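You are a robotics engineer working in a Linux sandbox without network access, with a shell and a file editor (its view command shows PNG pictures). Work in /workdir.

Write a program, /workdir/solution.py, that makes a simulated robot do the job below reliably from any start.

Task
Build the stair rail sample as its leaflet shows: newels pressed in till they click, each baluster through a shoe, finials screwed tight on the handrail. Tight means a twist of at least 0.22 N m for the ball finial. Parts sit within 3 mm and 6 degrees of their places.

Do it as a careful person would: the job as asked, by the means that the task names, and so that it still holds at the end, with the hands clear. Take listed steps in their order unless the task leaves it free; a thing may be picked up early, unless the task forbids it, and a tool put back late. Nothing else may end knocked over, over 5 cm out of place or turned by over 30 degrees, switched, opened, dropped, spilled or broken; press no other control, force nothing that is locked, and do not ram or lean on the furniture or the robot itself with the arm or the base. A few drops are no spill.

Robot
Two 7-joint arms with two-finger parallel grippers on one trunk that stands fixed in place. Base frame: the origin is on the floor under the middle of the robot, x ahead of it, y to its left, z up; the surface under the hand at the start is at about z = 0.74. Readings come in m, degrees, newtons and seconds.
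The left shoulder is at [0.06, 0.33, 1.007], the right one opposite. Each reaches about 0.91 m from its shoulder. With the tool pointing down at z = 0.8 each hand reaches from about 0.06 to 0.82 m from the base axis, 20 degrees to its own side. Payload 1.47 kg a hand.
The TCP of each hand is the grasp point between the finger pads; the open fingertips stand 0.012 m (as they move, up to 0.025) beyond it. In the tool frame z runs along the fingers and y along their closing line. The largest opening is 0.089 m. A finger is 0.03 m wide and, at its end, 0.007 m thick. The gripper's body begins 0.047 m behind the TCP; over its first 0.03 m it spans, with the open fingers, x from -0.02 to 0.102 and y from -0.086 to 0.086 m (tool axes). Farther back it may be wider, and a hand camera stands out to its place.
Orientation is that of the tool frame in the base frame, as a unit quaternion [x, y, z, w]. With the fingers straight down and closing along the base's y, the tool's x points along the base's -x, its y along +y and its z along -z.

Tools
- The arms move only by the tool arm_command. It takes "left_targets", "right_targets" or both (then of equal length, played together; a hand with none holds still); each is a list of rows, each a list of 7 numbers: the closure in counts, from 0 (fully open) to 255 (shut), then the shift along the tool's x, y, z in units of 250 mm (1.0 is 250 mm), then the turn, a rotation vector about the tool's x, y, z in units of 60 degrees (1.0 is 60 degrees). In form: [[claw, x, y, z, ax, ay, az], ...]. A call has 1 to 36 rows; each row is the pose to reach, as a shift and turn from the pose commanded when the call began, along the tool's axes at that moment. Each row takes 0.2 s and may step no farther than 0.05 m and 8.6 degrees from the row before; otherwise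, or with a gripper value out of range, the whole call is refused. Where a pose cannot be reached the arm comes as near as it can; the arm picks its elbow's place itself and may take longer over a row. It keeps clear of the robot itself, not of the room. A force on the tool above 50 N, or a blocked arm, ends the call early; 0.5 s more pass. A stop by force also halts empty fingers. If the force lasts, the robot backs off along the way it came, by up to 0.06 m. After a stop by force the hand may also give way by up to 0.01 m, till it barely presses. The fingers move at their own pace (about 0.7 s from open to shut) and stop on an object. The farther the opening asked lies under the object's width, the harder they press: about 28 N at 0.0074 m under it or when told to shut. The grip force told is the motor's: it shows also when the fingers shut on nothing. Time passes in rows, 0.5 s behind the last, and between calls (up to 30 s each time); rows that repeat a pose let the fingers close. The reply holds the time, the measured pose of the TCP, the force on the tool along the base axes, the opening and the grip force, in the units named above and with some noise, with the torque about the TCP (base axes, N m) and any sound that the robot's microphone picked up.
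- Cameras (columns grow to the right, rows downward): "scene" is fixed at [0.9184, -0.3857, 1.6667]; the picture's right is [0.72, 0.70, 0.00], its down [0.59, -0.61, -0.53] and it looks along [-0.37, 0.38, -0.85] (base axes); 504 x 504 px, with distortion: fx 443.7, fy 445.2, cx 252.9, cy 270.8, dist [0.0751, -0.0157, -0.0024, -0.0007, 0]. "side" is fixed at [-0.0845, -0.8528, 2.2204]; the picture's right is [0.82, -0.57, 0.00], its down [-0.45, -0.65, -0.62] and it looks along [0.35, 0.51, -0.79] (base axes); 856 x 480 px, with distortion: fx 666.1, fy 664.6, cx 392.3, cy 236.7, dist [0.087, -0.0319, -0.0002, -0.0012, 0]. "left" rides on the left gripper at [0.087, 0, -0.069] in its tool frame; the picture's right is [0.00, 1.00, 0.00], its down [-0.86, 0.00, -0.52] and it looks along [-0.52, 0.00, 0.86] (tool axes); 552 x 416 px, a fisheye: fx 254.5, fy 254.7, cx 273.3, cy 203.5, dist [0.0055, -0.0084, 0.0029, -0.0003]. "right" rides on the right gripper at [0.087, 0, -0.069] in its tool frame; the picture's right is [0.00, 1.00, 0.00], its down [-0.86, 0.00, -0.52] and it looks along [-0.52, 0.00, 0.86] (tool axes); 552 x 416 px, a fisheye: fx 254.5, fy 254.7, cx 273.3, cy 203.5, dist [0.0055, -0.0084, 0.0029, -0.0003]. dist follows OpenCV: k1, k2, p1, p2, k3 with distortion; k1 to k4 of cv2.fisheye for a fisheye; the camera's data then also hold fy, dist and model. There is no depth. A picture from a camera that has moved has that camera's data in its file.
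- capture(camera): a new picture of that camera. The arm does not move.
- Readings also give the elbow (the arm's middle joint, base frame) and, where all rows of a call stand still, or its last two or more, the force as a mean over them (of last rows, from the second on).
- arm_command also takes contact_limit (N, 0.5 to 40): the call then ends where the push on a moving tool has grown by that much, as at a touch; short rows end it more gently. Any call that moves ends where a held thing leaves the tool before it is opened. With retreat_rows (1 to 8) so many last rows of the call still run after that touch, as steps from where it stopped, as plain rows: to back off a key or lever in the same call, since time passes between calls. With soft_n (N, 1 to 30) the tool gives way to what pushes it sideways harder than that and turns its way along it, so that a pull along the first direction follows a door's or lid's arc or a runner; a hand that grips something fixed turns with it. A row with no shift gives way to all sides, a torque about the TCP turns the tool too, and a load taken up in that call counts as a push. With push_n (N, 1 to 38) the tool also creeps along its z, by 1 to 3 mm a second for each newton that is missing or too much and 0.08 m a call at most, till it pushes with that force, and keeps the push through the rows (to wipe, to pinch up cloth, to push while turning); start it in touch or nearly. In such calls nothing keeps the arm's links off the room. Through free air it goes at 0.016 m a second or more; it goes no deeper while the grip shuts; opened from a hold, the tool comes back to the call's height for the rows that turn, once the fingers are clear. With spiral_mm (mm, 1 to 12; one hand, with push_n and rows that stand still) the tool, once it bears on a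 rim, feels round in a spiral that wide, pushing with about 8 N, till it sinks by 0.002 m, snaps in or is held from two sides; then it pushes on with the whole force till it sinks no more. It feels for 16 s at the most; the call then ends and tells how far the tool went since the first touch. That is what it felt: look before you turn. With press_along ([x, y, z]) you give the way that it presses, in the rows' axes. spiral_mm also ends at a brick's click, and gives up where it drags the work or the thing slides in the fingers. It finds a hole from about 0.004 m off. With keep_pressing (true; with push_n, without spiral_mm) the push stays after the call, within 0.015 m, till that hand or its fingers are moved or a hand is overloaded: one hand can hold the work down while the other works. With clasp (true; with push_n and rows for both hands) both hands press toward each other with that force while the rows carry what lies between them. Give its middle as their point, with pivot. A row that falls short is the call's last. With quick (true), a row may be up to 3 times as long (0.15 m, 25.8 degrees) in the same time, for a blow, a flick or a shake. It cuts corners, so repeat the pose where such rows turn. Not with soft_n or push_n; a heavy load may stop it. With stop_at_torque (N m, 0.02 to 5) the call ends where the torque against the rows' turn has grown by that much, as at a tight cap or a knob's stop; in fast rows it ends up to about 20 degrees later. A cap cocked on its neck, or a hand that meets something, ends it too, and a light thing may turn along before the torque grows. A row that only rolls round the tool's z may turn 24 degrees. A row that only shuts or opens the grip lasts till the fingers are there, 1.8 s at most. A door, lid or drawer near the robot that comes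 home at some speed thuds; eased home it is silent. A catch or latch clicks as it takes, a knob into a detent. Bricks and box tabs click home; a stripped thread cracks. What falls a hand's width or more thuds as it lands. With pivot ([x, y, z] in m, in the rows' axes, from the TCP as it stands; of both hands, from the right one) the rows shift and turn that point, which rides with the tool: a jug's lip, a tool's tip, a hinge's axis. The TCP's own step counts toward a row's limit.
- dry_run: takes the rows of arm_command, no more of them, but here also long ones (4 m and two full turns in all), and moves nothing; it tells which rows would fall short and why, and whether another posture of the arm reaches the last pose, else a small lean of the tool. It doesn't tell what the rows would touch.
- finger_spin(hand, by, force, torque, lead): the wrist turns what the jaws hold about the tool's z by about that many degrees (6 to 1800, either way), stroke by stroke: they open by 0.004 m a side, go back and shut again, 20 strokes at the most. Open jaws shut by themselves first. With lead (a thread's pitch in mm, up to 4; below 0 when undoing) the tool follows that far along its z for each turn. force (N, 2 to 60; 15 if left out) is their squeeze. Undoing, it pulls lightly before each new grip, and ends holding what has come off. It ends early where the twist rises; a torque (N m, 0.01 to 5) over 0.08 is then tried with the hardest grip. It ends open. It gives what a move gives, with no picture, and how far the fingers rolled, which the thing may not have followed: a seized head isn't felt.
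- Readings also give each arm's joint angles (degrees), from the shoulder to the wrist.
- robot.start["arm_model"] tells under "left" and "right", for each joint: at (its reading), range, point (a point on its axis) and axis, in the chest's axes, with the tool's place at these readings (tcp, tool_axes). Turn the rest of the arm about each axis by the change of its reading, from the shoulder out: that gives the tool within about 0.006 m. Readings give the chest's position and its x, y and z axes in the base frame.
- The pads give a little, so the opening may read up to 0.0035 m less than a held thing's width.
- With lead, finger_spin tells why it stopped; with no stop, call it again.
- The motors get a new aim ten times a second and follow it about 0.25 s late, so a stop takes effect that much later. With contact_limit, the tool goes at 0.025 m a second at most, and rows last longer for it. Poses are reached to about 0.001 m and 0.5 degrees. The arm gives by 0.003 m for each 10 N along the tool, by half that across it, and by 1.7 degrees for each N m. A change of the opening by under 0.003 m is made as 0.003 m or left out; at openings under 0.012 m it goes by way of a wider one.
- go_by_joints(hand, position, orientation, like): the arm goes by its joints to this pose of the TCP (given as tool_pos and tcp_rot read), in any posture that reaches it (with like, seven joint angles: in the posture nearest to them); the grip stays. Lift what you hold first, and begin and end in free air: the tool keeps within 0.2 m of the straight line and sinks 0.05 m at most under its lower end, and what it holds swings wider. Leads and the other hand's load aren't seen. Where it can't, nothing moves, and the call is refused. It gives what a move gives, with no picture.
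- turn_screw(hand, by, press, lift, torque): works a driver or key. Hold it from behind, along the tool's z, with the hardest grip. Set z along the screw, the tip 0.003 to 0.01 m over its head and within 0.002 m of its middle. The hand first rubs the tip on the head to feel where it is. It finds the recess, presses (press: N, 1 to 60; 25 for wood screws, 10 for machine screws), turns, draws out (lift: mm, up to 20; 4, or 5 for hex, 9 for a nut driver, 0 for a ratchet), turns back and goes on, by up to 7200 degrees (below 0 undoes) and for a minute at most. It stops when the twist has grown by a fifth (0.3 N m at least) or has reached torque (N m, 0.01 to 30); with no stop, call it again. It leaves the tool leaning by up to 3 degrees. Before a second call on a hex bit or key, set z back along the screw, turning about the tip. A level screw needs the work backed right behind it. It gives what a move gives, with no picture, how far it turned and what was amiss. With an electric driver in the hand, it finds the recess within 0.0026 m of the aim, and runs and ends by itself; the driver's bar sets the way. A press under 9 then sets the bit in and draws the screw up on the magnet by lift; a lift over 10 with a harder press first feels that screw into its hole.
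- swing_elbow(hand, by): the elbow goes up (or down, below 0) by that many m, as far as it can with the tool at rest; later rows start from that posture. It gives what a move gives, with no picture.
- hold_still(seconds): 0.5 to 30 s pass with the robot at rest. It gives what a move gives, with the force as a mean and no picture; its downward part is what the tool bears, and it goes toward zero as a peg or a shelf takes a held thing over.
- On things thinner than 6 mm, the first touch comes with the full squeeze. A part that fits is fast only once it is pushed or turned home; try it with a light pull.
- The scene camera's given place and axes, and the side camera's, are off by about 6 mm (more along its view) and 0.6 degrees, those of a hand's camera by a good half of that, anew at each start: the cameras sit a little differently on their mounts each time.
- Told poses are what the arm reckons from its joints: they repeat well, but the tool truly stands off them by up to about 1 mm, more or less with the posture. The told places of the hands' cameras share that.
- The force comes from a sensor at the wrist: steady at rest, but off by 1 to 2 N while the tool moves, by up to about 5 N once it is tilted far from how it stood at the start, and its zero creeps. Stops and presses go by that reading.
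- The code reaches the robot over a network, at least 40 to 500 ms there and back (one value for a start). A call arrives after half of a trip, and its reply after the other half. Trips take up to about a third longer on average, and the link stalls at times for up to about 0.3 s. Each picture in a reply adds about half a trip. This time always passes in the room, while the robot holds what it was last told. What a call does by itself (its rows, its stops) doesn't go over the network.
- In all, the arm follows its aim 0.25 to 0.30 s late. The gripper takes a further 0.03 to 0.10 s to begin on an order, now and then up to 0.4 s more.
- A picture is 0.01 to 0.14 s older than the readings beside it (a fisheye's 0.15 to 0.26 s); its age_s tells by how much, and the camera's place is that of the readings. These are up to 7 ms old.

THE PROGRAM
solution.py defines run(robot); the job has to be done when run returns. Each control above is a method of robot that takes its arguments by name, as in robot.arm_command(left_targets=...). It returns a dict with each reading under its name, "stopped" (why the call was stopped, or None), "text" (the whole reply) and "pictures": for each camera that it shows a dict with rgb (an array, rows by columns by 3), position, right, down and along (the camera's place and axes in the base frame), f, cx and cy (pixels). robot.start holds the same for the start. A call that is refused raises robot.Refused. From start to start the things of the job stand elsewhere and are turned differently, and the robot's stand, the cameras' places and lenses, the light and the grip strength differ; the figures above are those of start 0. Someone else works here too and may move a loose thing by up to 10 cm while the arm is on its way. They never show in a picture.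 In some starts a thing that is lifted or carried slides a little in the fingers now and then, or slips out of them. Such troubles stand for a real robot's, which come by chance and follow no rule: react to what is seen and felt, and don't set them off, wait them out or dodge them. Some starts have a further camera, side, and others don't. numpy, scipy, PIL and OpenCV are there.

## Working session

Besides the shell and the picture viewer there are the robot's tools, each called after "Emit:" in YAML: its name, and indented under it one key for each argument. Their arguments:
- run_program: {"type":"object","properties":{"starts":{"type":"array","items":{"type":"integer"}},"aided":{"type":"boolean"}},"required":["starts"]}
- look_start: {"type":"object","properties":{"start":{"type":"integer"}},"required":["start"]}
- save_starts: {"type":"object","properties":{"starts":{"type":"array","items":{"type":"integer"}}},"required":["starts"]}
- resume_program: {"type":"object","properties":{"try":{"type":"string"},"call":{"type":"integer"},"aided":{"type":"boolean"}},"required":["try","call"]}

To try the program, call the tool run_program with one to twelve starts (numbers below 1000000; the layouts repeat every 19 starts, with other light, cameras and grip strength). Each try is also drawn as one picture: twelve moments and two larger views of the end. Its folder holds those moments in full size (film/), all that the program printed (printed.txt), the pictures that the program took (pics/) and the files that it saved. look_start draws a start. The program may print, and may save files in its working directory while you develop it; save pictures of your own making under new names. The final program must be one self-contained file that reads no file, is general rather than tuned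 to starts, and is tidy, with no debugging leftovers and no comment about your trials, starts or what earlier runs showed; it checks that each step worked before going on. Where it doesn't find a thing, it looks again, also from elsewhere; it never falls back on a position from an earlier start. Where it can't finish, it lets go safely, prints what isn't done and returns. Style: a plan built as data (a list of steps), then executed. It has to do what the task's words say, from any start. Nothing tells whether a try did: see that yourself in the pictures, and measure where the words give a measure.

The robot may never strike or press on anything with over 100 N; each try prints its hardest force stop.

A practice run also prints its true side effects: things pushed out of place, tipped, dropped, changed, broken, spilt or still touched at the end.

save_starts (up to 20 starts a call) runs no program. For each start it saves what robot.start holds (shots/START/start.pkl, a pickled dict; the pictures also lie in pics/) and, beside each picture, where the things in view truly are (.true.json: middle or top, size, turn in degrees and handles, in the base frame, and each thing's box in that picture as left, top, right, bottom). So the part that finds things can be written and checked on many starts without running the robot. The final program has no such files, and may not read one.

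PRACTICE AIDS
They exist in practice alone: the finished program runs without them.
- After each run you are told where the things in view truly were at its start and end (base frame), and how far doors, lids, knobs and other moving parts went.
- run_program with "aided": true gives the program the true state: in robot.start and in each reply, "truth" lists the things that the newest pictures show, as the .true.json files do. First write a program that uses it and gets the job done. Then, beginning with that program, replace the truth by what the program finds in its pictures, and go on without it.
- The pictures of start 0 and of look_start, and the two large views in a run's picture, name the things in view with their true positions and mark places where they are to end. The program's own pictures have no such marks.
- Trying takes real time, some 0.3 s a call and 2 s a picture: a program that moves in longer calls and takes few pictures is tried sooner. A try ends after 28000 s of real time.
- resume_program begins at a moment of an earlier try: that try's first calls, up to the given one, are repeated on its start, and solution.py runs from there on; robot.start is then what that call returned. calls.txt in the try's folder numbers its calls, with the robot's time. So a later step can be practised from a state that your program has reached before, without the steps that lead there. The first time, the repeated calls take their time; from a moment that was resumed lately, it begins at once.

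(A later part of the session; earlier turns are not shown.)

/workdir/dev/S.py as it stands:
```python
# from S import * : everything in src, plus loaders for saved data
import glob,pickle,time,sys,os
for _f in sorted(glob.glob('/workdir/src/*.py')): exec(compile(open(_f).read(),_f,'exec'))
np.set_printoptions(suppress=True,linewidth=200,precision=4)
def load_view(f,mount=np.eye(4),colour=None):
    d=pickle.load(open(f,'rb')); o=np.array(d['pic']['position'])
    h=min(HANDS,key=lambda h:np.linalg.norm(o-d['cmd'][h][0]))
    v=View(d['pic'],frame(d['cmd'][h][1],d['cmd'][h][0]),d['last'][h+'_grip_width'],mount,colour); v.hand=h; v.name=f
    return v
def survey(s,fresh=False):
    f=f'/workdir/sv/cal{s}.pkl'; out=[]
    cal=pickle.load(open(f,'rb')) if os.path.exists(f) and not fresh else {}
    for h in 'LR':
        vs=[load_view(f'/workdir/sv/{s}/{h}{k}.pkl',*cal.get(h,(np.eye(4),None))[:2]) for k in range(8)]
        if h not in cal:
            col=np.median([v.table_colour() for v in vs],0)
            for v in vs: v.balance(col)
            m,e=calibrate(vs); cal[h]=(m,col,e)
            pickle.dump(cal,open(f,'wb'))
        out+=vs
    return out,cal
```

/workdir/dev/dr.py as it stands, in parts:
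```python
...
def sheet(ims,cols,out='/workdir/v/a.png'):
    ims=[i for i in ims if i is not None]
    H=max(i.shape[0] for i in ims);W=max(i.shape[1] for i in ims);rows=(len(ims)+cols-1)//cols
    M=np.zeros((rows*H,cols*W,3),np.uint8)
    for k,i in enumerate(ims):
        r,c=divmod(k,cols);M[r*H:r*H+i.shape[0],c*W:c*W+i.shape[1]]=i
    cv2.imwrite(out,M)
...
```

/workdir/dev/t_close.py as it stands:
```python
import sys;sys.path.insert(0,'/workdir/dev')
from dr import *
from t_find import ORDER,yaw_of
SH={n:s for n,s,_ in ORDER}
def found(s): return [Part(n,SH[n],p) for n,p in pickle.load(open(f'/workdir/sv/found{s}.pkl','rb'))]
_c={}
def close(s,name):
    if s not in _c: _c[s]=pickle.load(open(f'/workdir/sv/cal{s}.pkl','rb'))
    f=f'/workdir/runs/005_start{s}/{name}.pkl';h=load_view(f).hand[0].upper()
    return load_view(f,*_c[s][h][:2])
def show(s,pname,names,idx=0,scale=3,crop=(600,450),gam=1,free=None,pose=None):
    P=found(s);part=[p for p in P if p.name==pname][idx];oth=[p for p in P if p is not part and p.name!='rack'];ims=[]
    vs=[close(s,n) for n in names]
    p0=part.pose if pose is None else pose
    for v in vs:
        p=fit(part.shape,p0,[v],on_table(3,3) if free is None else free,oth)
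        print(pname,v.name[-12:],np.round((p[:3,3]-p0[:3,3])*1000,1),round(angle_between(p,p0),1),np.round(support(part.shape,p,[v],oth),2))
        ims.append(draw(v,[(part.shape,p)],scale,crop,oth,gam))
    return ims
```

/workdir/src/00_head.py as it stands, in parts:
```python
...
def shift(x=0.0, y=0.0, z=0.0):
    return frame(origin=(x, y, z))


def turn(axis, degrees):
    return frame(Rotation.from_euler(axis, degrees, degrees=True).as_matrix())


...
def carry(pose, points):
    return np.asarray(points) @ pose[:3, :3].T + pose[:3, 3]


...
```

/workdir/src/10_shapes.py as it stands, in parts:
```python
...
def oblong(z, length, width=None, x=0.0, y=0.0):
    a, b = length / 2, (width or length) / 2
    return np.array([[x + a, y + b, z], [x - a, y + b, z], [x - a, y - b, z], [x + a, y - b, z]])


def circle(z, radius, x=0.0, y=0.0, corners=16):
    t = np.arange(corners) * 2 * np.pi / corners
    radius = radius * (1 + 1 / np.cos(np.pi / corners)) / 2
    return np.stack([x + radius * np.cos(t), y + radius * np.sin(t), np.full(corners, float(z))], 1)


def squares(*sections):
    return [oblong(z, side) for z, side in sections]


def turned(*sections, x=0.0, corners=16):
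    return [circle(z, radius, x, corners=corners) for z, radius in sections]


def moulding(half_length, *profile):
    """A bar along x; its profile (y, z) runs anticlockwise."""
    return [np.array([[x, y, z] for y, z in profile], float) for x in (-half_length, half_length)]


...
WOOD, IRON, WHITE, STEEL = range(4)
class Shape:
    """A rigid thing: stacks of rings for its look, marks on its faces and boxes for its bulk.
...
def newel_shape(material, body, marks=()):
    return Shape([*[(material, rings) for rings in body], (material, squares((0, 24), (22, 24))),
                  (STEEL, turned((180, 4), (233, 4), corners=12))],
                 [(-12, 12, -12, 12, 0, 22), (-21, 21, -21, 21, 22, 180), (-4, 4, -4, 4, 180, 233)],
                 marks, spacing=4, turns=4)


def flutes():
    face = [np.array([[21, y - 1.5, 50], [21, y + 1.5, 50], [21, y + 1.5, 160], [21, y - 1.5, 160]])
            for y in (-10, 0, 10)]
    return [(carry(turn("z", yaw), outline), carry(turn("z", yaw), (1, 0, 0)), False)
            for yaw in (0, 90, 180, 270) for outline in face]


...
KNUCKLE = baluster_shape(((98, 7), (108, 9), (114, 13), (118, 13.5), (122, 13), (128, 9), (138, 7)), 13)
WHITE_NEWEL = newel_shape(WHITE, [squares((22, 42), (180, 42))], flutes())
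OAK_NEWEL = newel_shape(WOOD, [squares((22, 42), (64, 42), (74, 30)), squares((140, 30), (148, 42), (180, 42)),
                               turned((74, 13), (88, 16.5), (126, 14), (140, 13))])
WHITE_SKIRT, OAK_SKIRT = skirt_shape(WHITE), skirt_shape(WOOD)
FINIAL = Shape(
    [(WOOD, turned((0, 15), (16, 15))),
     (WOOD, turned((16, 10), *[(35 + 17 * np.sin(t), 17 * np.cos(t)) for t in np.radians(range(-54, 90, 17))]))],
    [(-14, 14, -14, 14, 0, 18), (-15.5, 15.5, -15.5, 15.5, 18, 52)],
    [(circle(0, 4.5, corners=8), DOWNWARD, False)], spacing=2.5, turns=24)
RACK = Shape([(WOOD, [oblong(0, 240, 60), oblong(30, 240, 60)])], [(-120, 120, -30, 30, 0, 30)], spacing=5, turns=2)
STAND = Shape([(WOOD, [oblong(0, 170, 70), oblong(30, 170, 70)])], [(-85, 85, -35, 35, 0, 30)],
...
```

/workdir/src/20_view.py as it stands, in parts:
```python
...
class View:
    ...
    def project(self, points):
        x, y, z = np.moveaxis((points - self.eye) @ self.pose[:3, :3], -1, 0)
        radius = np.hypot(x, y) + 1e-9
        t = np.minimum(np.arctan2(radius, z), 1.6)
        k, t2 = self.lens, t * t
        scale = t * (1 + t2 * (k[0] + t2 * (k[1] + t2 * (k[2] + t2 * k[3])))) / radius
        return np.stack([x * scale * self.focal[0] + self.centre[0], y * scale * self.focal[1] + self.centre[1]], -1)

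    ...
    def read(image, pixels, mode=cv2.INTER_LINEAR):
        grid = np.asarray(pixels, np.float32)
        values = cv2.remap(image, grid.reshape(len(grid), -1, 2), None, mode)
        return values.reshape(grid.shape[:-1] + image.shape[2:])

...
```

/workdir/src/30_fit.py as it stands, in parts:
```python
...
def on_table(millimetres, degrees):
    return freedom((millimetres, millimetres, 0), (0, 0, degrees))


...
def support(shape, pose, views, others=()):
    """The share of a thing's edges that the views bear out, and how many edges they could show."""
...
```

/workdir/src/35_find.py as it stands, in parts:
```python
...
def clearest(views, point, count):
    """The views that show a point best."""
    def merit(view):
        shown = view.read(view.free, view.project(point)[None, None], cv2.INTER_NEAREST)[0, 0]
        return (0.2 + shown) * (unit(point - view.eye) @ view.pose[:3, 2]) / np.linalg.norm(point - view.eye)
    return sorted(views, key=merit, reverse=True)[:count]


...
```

View /workdir/v/a.png

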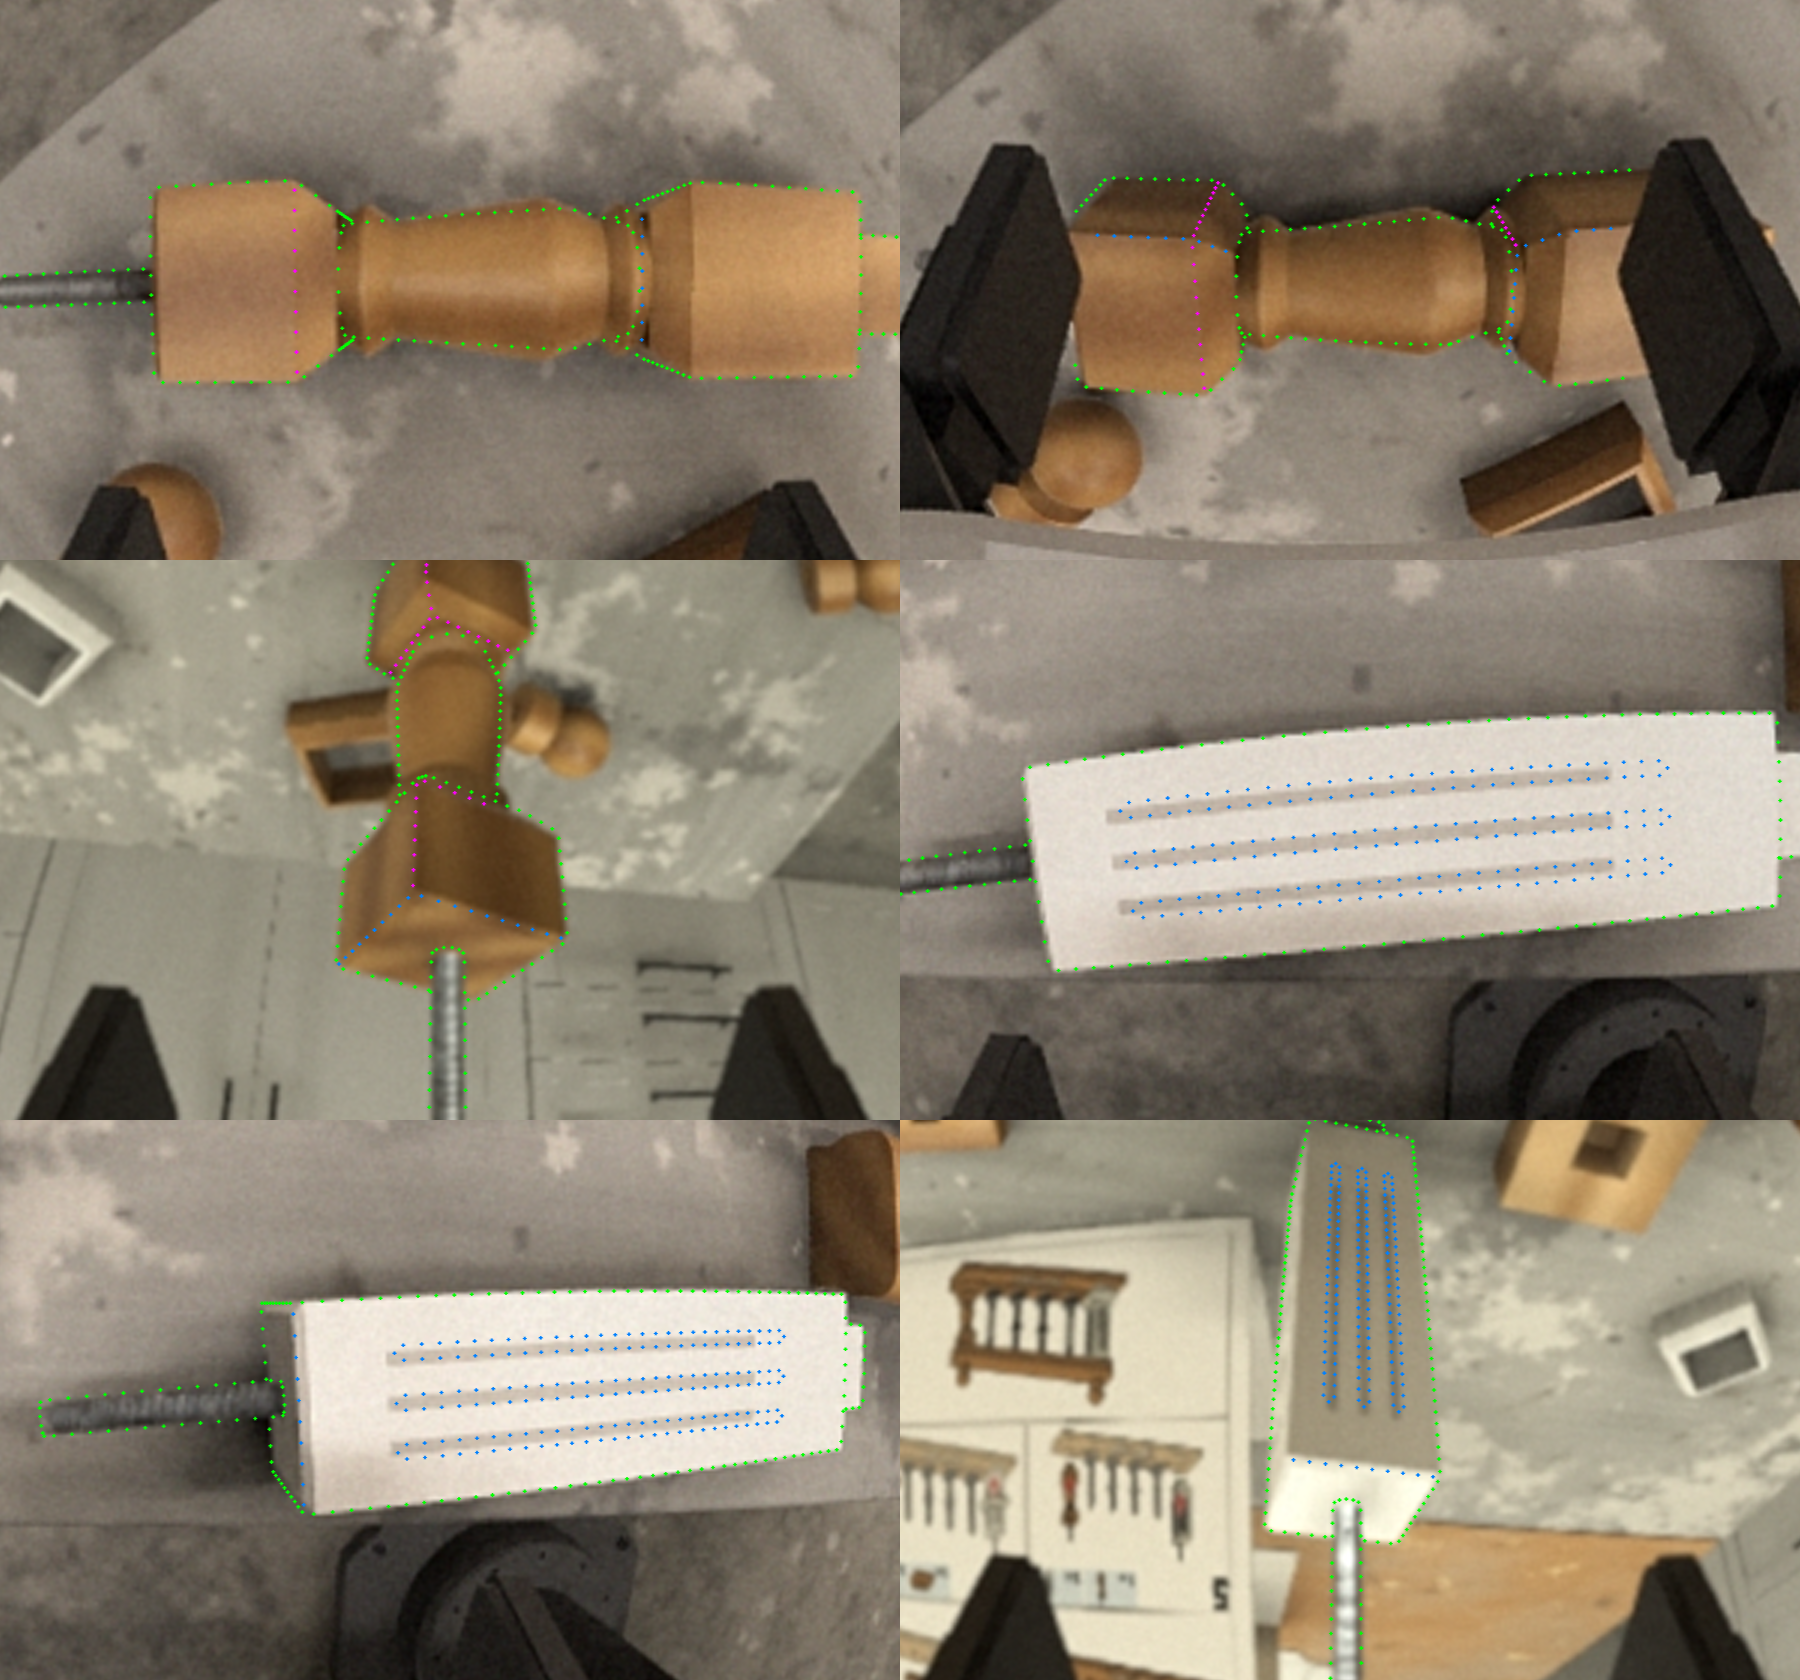

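```bash
cd /workdir; cat >> dev/dr.py <<'E'
def rect(view,pose,o,a,b,ra,rb,res=0.2,gam=1.0):
    """picture of the plane o + u a + v b (mm, part frame), u in ra, v in rb, with a grid"""
    u=np.arange(ra[0],ra[1],res);v=np.arange(rb[0],rb[1],res)[::-1]
    P=(np.array(o)+u[None,:,None]*np.array(a)+v[:,None,None]*np.array(b))*MM
    im=view.read(view.rgb,view.project(carry(pose,P)),cv2.INTER_CUBIC)[...,::-1]
    im=np.ascontiguousarray((255*(np.clip(im,0,255)/255)**gam).astype(np.uint8))
    X=lambda k:int(round((k-u[0])/res));Y=lambda k:int(round((v[0]-k)/res));g=10 if res<0.45 else 20
    for i in range(-400,401,g):
        if 0<=X(i)<len(u): cv2.putText(im,str(i),(X(i)-8,10),0,0.35,(255,0,0),1)
        if 0<=Y(i)<len(v): cv2.putText(im,str(i),(0,Y(i)+4),0,0.35,(255,0,0),1)
        for j in range(-400,401,g):
            if 0<=X(i)<len(u) and 0<=Y(j)<len(v): im[Y(j):Y(j)+2,X(i):X(i)+2]=(255,255,0)
    return im
def vstack(ims,out='/workdir/v/a.png'):
    W=max(i.shape[1] for i in ims);cv2.imwrite(out,np.vstack([np.pad(i,((0,4),(0,W-i.shape[1]),(0,0))) for i in ims]))
def hstack(ims):
    H=max(i.shape[0] for i in ims);return np.hstack([np.pad(i,((0,H-i.shape[0]),(0,4),(0,0))) for i in ims])
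E
cat > /tmp/t.py <<'E'
import sys;sys.path.insert(0,'/workdir/dev')
from t_close import *
def get(s,pname,name,idx=0):
    part=[p for p in found(s) if p.name==pname][idx];v=close(s,name)
    return v,fit(part.shape,part.pose,[v],on_table(3,3))
ims=[]
v,p=get(0,'oak newel','on0');ims.append(rect(v,p,(0,0,0),(0,0,1),(0,1,0),(40,190),(-28,28),0.13))
v,p=get(0,'white newel','wn0');ims.append(rect(v,p,(-21,0,0),(0,0,1),(0,1,0),(15,190),(-25,25),0.15))
row=[]
for i,n in ((0,'fa0'),(0,'fb0')):
    v,p=get(0,'ball finial',n,i);row.append(rect(v,p,(0,0,0),(0,0,1),(0,1,0),(-10,60),(-25,25),0.13))
ims.append(hstack(row))
vs,_=survey(2);p=[p for p in found(2) if p.name=='rack'][0].pose
ims.append(hstack([rect(v,p,(0,0,30),(1,0,0),(0,1,0),(-150,150),(-60,60),0.5) for v in clearest(vs,p[:3,3],2)]))
vstack(ims)
E
python3 /tmp/t.py
```

```text
(no output)
```

View /workdir/v/a.png

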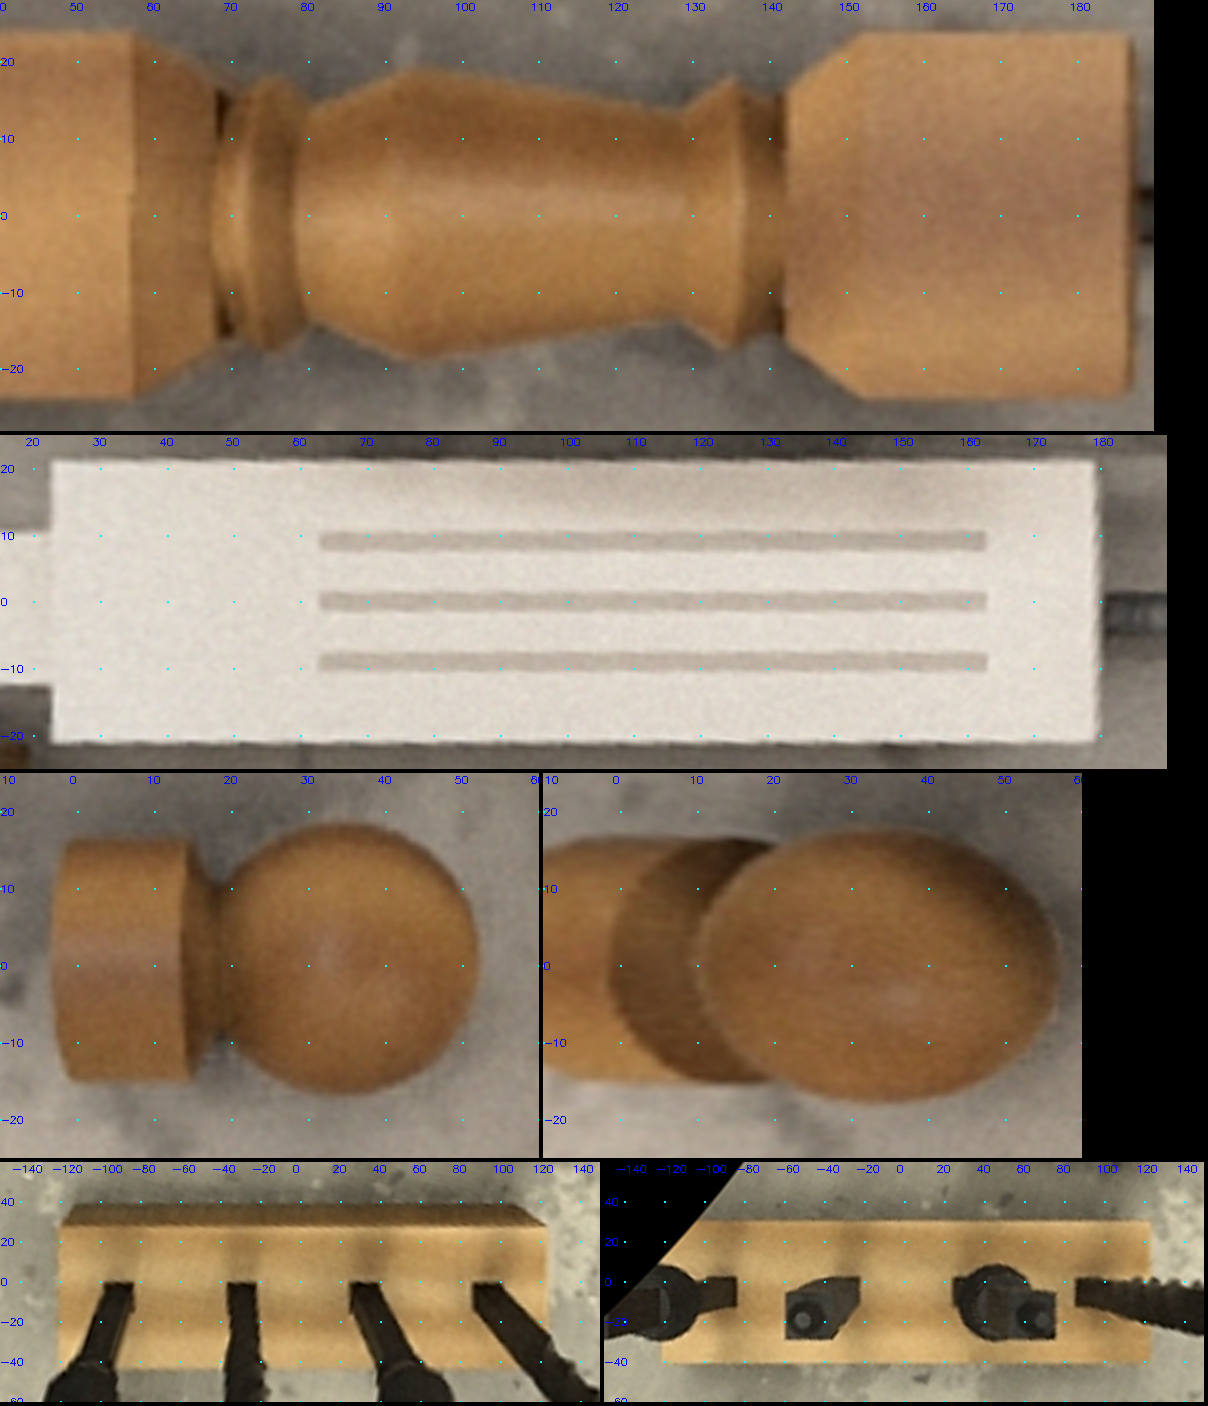

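```bash
cd /workdir; python3 - <<'E'
p='src/10_shapes.py';s=open(p).read()
s=s.replace('''[np.array([[21, y - 1.5, 50], [21, y + 1.5, 50], [21, y + 1.5, 160], [21, y - 1.5, 160]])
            for y in (-10, 0, 10)]''','''[np.array([[21, y - 1.4, 62], [21, y + 1.4, 62], [21, y + 1.4, 162], [21, y - 1.4, 162]])
            for y in (-9, 0, 9)]''')
s=s.replace('''WHITE_NEWEL = newel_shape(WHITE, [squares((22, 42), (180, 42))], flutes())''','''WHITE_NEWEL = newel_shape(WHITE, [squares((22, 42), (178, 42), (180, 39))], flutes())''')
s=s.replace('''[squares((22, 42), (64, 42), (74, 30)), squares((140, 30), (148, 42), (180, 42)),
                               turned((74, 13), (88, 16.5), (126, 14), (140, 13))])''','''[
    squares((22, 42), (62, 42), (71, 30)), squares((140, 30), (148, 42), (178, 42), (180, 39)),
    turned((71, 14), (75, 17.5), (81, 14), (93, 18.7), (128, 13.5), (135, 17.5), (140, 14))])''')
s=s.replace('''    [(WOOD, turned((0, 15), (16, 15))),
     (WOOD, turned((16, 10), *[(35 + 17 * np.sin(t), 17 * np.cos(t)) for t in np.radians(range(-54, 90, 17))]))],''','''    [(WOOD, turned((0, 15.5), (15.5, 15.5), (18, 10),
                   *[(35 + 17.2 * np.sin(t), 17.2 * np.cos(t)) for t in np.radians(range(-54, 90, 17))]))],''')
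s=s.replace("[oblong(0, 240, 60), oblong(30, 240, 60)])], [(-120, 120, -30, 30, 0, 30)]","[oblong(0, 240, 70), oblong(36, 240, 70)])], [(-120, 120, -35, 35, 0, 36)]")
open(p,'w').write(s)
E
cat > /tmp/t.py <<'E'
import sys;sys.path.insert(0,'/workdir/dev')
from t_close import *
c=(600,450)
ims=show(0,'oak newel skirt',['os0'],crop=c,scale=4)+show(0,'white newel skirt',['ws0','wsb0'],crop=c,scale=4)
P=found(5)
for n in ('sa0','sb0'):
    v=close(5,n);ids=[i for i,p in enumerate([p for p in P if p.name=='iron shoe'])]
    i=min(ids,key=lambda i:np.linalg.norm(v.project([p for p in P if p.name=='iron shoe'][i].middle)-v.centre))
    ims+=show(5,'iron shoe',[n],i,crop=c,scale=6,gam=0.6)
ims+=show(0,'ball finial',['fb0'],crop=c,scale=5)
a=np.vstack([hstack(ims[:3]),hstack(ims[3:])])
b=hstack(show(0,'oak handrail',['hr0','hrb0'],crop=(900,700),scale=2.5))
vstack([a,b])
ims=show(5,'oak sample base',['ba0','bb0'],crop=(900,700),scale=2)+show(14,'oak sample base',['be0'],crop=(900,700),scale=2)+show(5,'oak shoe rail',['sr0'],crop=(900,700),scale=2)
sheet(ims,2,'/workdir/v/b.png')
E
python3 /tmp/t.py
```

```text
oak newel skirt art0/os0.pkl [-0.5  0.5  0. ] 0.5 [  0.45 273.39]
white newel skirt art0/ws0.pkl [-0.4  0.6  0. ] 0.1 [  0.58 257.85]
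white newel skirt rt0/wsb0.pkl [ 0.4 -0.   0. ] 0.3 [  0.61 257.15]
iron shoe art5/sa0.pkl [-0.2 -0.7  0. ] 0.1 [ 0.84 72.27]
iron shoe art5/sb0.pkl [-0.1 -0.9  0. ] 0.1 [ 0.85 63.56]
ball finial art0/fb0.pkl [-1.  -0.2  0. ] 0.4 [  0.55 135.45]
oak handrail art0/hr0.pkl [1.6 1.3 0. ] 0.1 [ 0.5 93. ]
oak handrail rt0/hrb0.pkl [1.3 1.1 0. ] 0.0 [  0.81 195.09]
oak sample base art5/ba0.pkl [-1.2 -0.4  0. ] 0.1 [  0.58 766.87]
oak sample base art5/bb0.pkl [-1.  -0.9  0. ] 0.2 [  0.5  946.91]
oak sample base rt14/be0.pkl [-2.3  0.9  0. ] 0.5 [  0.49 235.5 ]
oak shoe rail art5/sr0.pkl [0. 0. 0.] 0.0 [  0.76 341.75]
```

View /workdir/v/a.png

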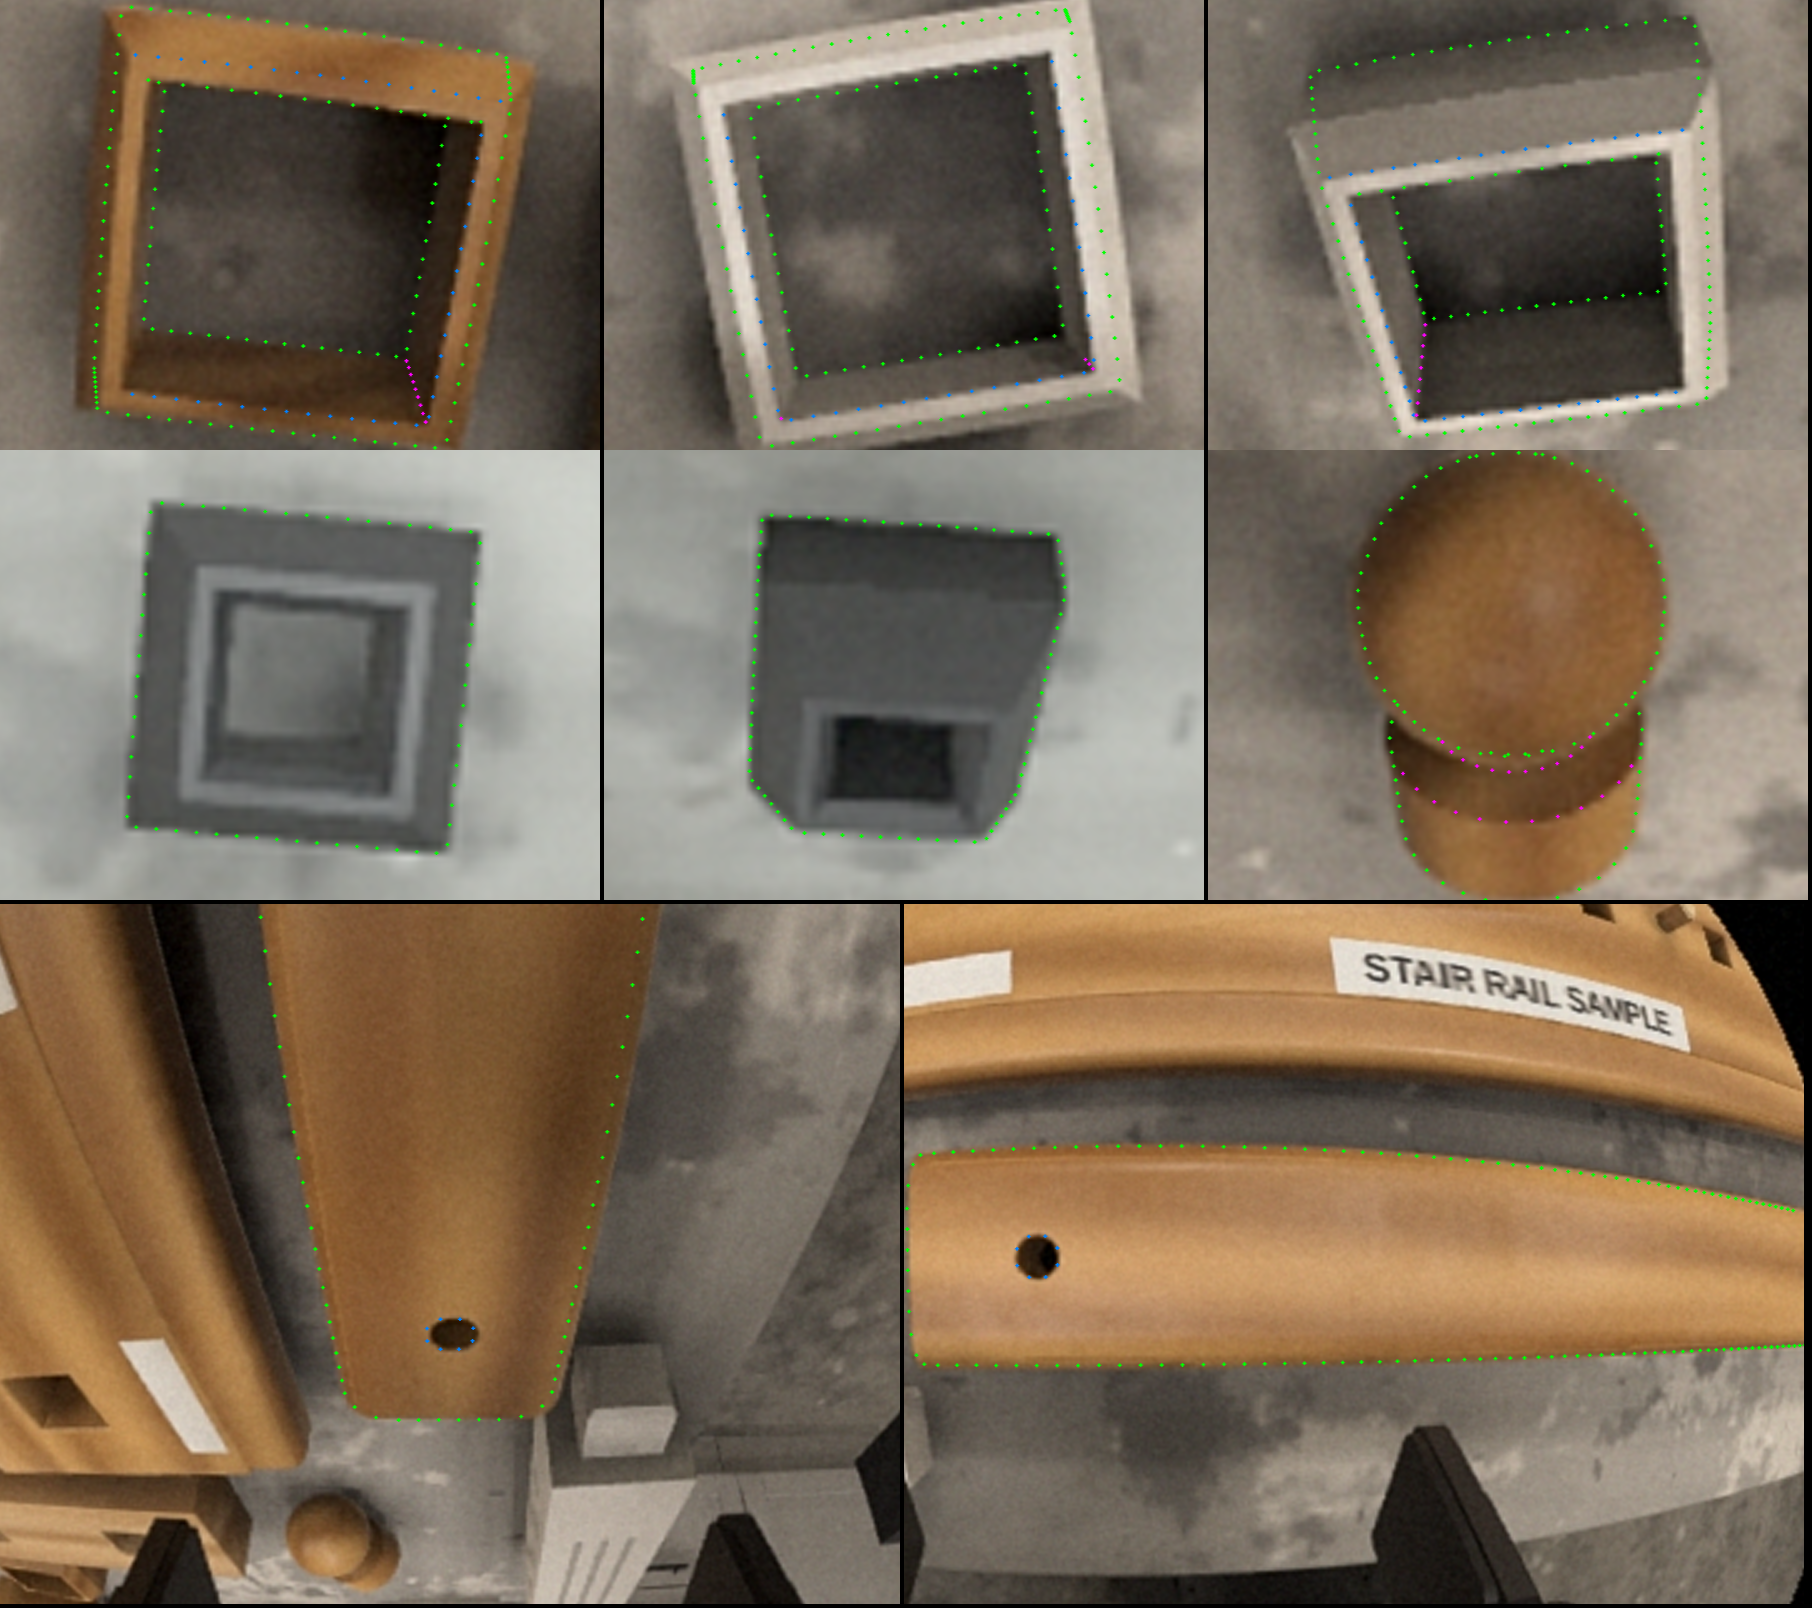

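View /workdir/v/b.png

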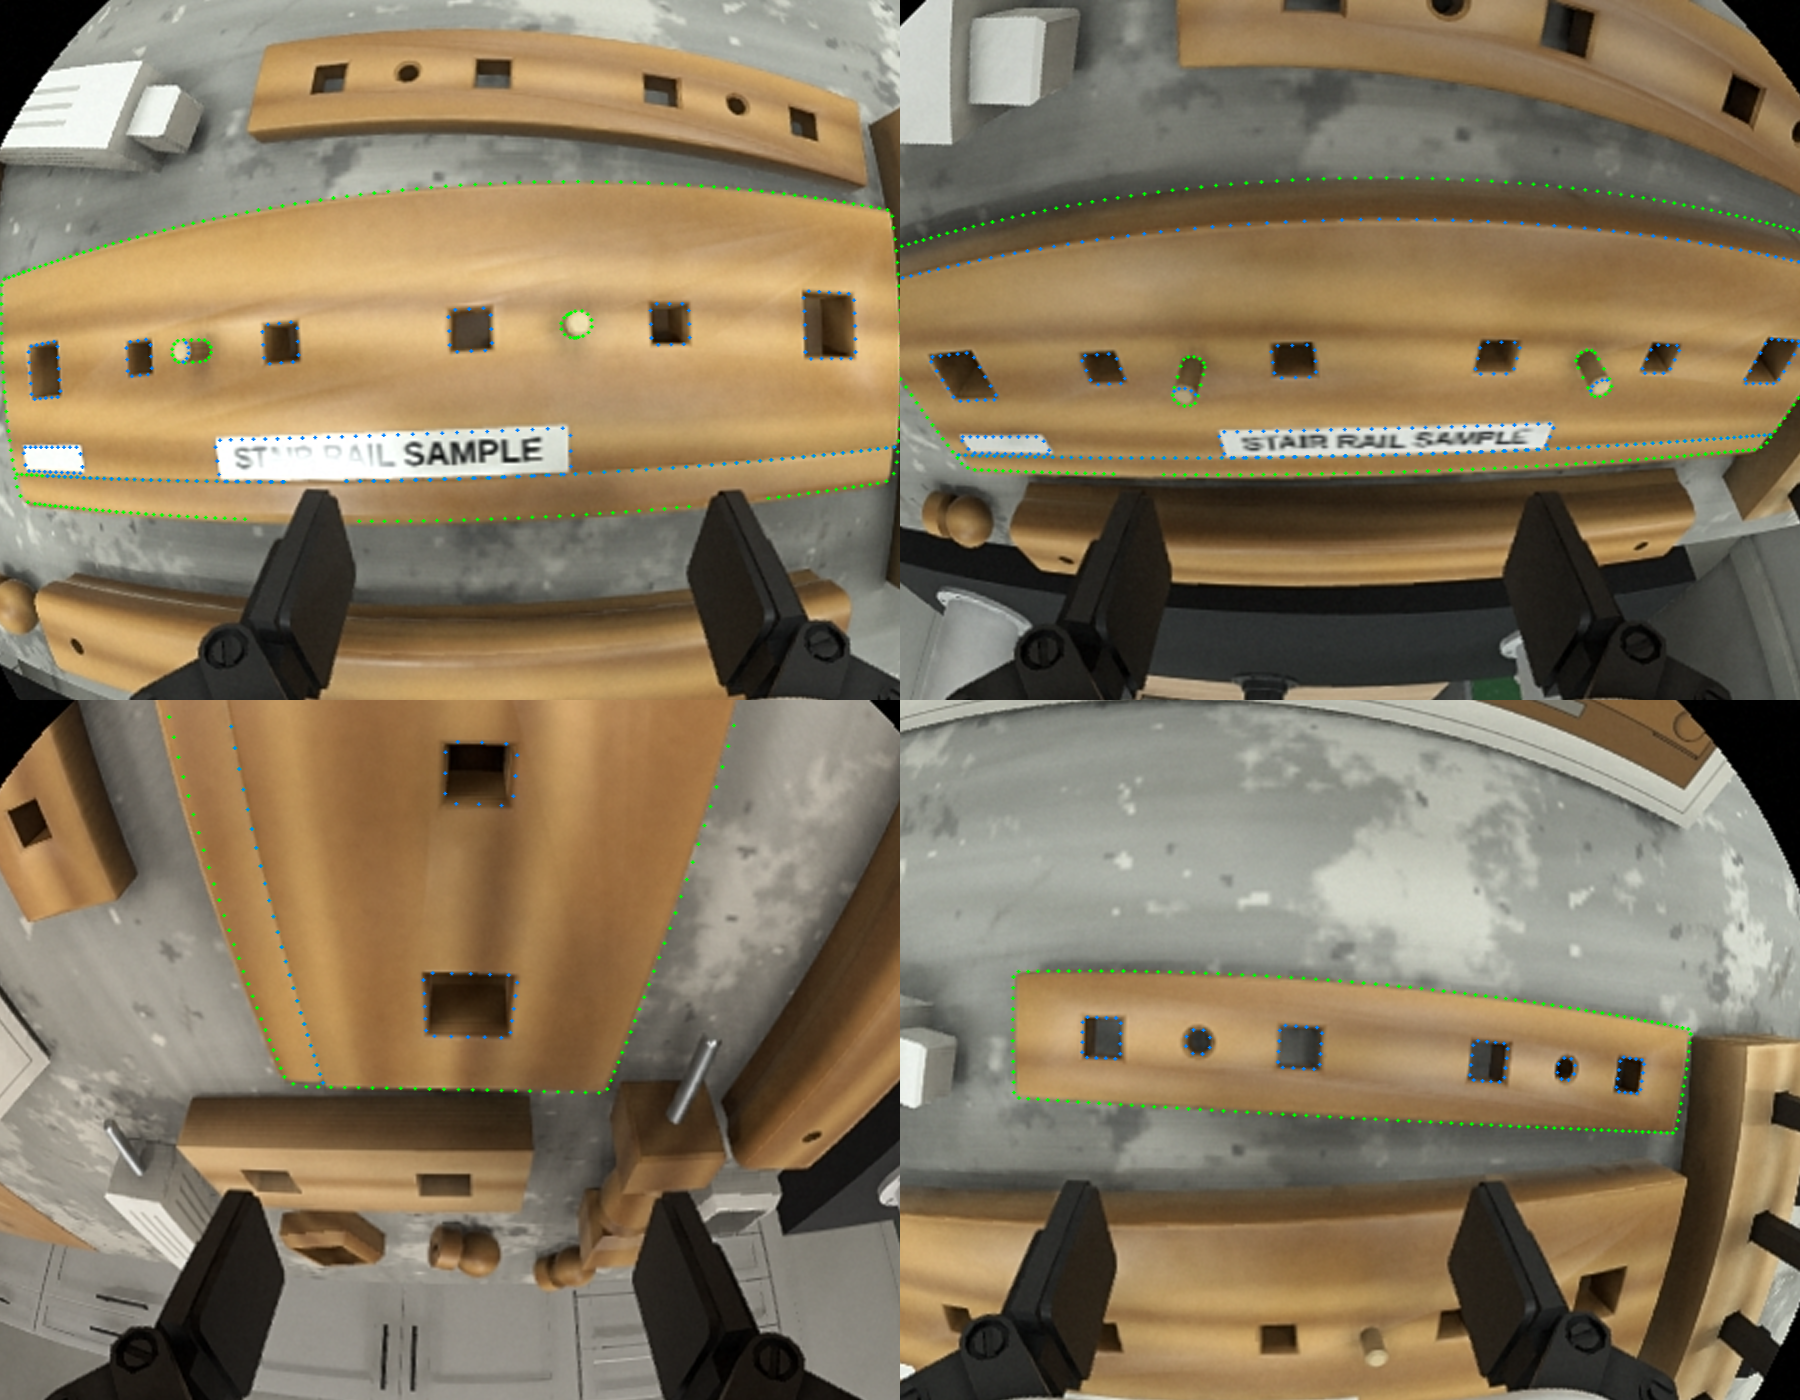

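```bash
cd /workdir; cat > dev/t_dims.py <<'E'
import sys;sys.path.insert(0,'/workdir/dev')
from t_close import *
def opt(make,x0,cases,step=1.0,rounds=3):
    x=np.array(x0,float)
    def score(x,refit=False):
        sh=make(*x);t=0
        for c in cases:
            p=fit(sh,c[0],c[1],on_table(3,2),c[2],search=refit)
            if refit: c[0]=p
            t+=support(sh,p,c[1],c[2])[0]
        return t/len(cases)
    for r in range(rounds):
        best=score(x,True)
        for i in range(len(x)):
            for sg in (1,-1):
                moved=False
                while True:
                    y=x.copy();y[i]+=sg*step;sc=score(y)
                    if sc<=best+1e-4: break
                    x,best,moved=y,sc,True
                if moved: break
        print(np.round(x,2),round(best,3),flush=True);step/=2
def case(s,pname,names=None,idx=0,n=5):
    P=found(s);part=[p for p in P if p.name==pname][idx];oth=[p for p in P if p is not part and p.name!='rack' and np.linalg.norm(p.middle-part.middle)<0.15]
    return [part.pose,[close(s,n) for n in names] if names else clearest(survey(s)[0],part.middle,n),oth]
B=[(0,1,0,1,0,1)]
if sys.argv[1]=='a':
    for mat,nm,cl in ((WOOD,'oak newel skirt',[['os0']]),(WHITE,'white newel skirt',[['ws0'],['wsb0']])):
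        opt(lambda w,h1,t,h,i:Shape([(mat,squares((0,w),(h1,w),(h,t)))],B,hollow=squares((0,i),(h,i))),[59,17,50,26,43.5],[case(0,nm,c) for c in cl]+[case(5,nm),case(14,nm)])
    opt(lambda rc,hc,hn,zb,r:Shape([(WOOD,turned((0,rc),(hc,rc),(hn,10),*[(zb+r*np.sin(t),r*np.cos(t)) for t in np.radians(range(-54,90,17))]))],B,spacing=2.5),[15.5,15.5,18,35,17.2],[case(0,'ball finial',['fa0']),case(0,'ball finial',['fb0']),case(5,'ball finial'),case(14,'ball finial'),case(2,'ball finial')],0.5)
else:
    opt(lambda L,W,H:Shape([(WOOD,[oblong(0,L,W),oblong(H,L,W)])],B,spacing=5),[244,70,36],[case(2,'rack')],2)
    opt(lambda L,W,H,x,h:Shape([(WOOD,[oblong(0,L,W),oblong(H,L,W)])],B,[(oblong(H,h,x=k*x),UP,False) for k in (-1,1)],spacing=5),[170,70,30,44,26],[case(0,'stand'),case(5,'stand')],2)
    opt(lambda L,w,z1,z2,w3,z3,w4,h:Shape([(WOOD,moulding(L,*(lambda q:q+[(-y,z) for y,z in q[::-1]])([(23,0),(w,z1),(w,z2),(w3,z3),(w4,h)])))],B,[(circle(h,5,x,corners=8),UP,False) for x in NEWEL_HOLES],spacing=5),[200,26,10,29,23,37,16,40],[case(0,'oak handrail',['hr0']),case(0,'oak handrail',['hrb0']),case(5,'oak handrail',['ba0','bb0']),case(14,'oak handrail'),case(2,'oak handrail')])
E
export OMP_NUM_THREADS=1 OPENBLAS_NUM_THREADS=1; (python3 dev/t_dims.py a > /tmp/a 2>&1 & python3 dev/t_dims.py b > /tmp/b 2>&1; wait); cat /tmp/a /tmp/b
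cat > /tmp/t.py <<'E'
import sys;sys.path.insert(0,'/workdir/dev')
from t_close import *
ims=[]
P=found(14)
for n in ('bal0','bam0'):
    v=close(14,n)
    for nm in ('knuckle baluster','twisted baluster'):
        p=min([p for p in P if p.name==nm],key=lambda p:np.linalg.norm(v.project(p.middle)-v.centre)).pose
        d=v.eye-p[:3,3];q=shift(*p[:3,3])@turn('z',np.degrees(np.arctan2(d[1],d[0])))
        ims.append(rect(v,q,(0,0,0),(0,0,1),(0,1,0),(20,205),(-18,18),0.16,0.6))
vstack(ims)
E
python3 /tmp/t.py
```

```text
[59.  17.  49.  26.  43.5] 0.608
[59.  16.5 49.5 25.5 43.5] 0.61
[59.5 16.  49.5 25.5 43.5] 0.614
[59.  18.  49.  26.  43.5] 0.666
[59.  18.5 49.5 25.5 43.5] 0.671
[59.   18.25 49.5  25.5  43.75] 0.672
[15.5 15.  12.5 34.5 17.7] 0.693
[15.5  15.25 12.5  34.25 17.7 ] 0.694
[15.5  15.25 12.5  34.25 17.7 ] 0.694
[240.  70.  38.] 0.755
[240.  70.  37.] 0.757
[240.   70.   37.5] 0.758
[170.  70.  30.  44.  26.] 0.751
[169.  70.  30.  45.  26.] 0.769
[169.5  69.5  29.   45.   26. ] 0.776
[200.  25.   8.  30.  25.  36.  19.  40.] 0.73
[200.   24.    8.5  30.   25.   36.   19.5  40. ] 0.735
[199.75  24.25   8.5   30.    25.    36.    19.5   40.  ] 0.735
```

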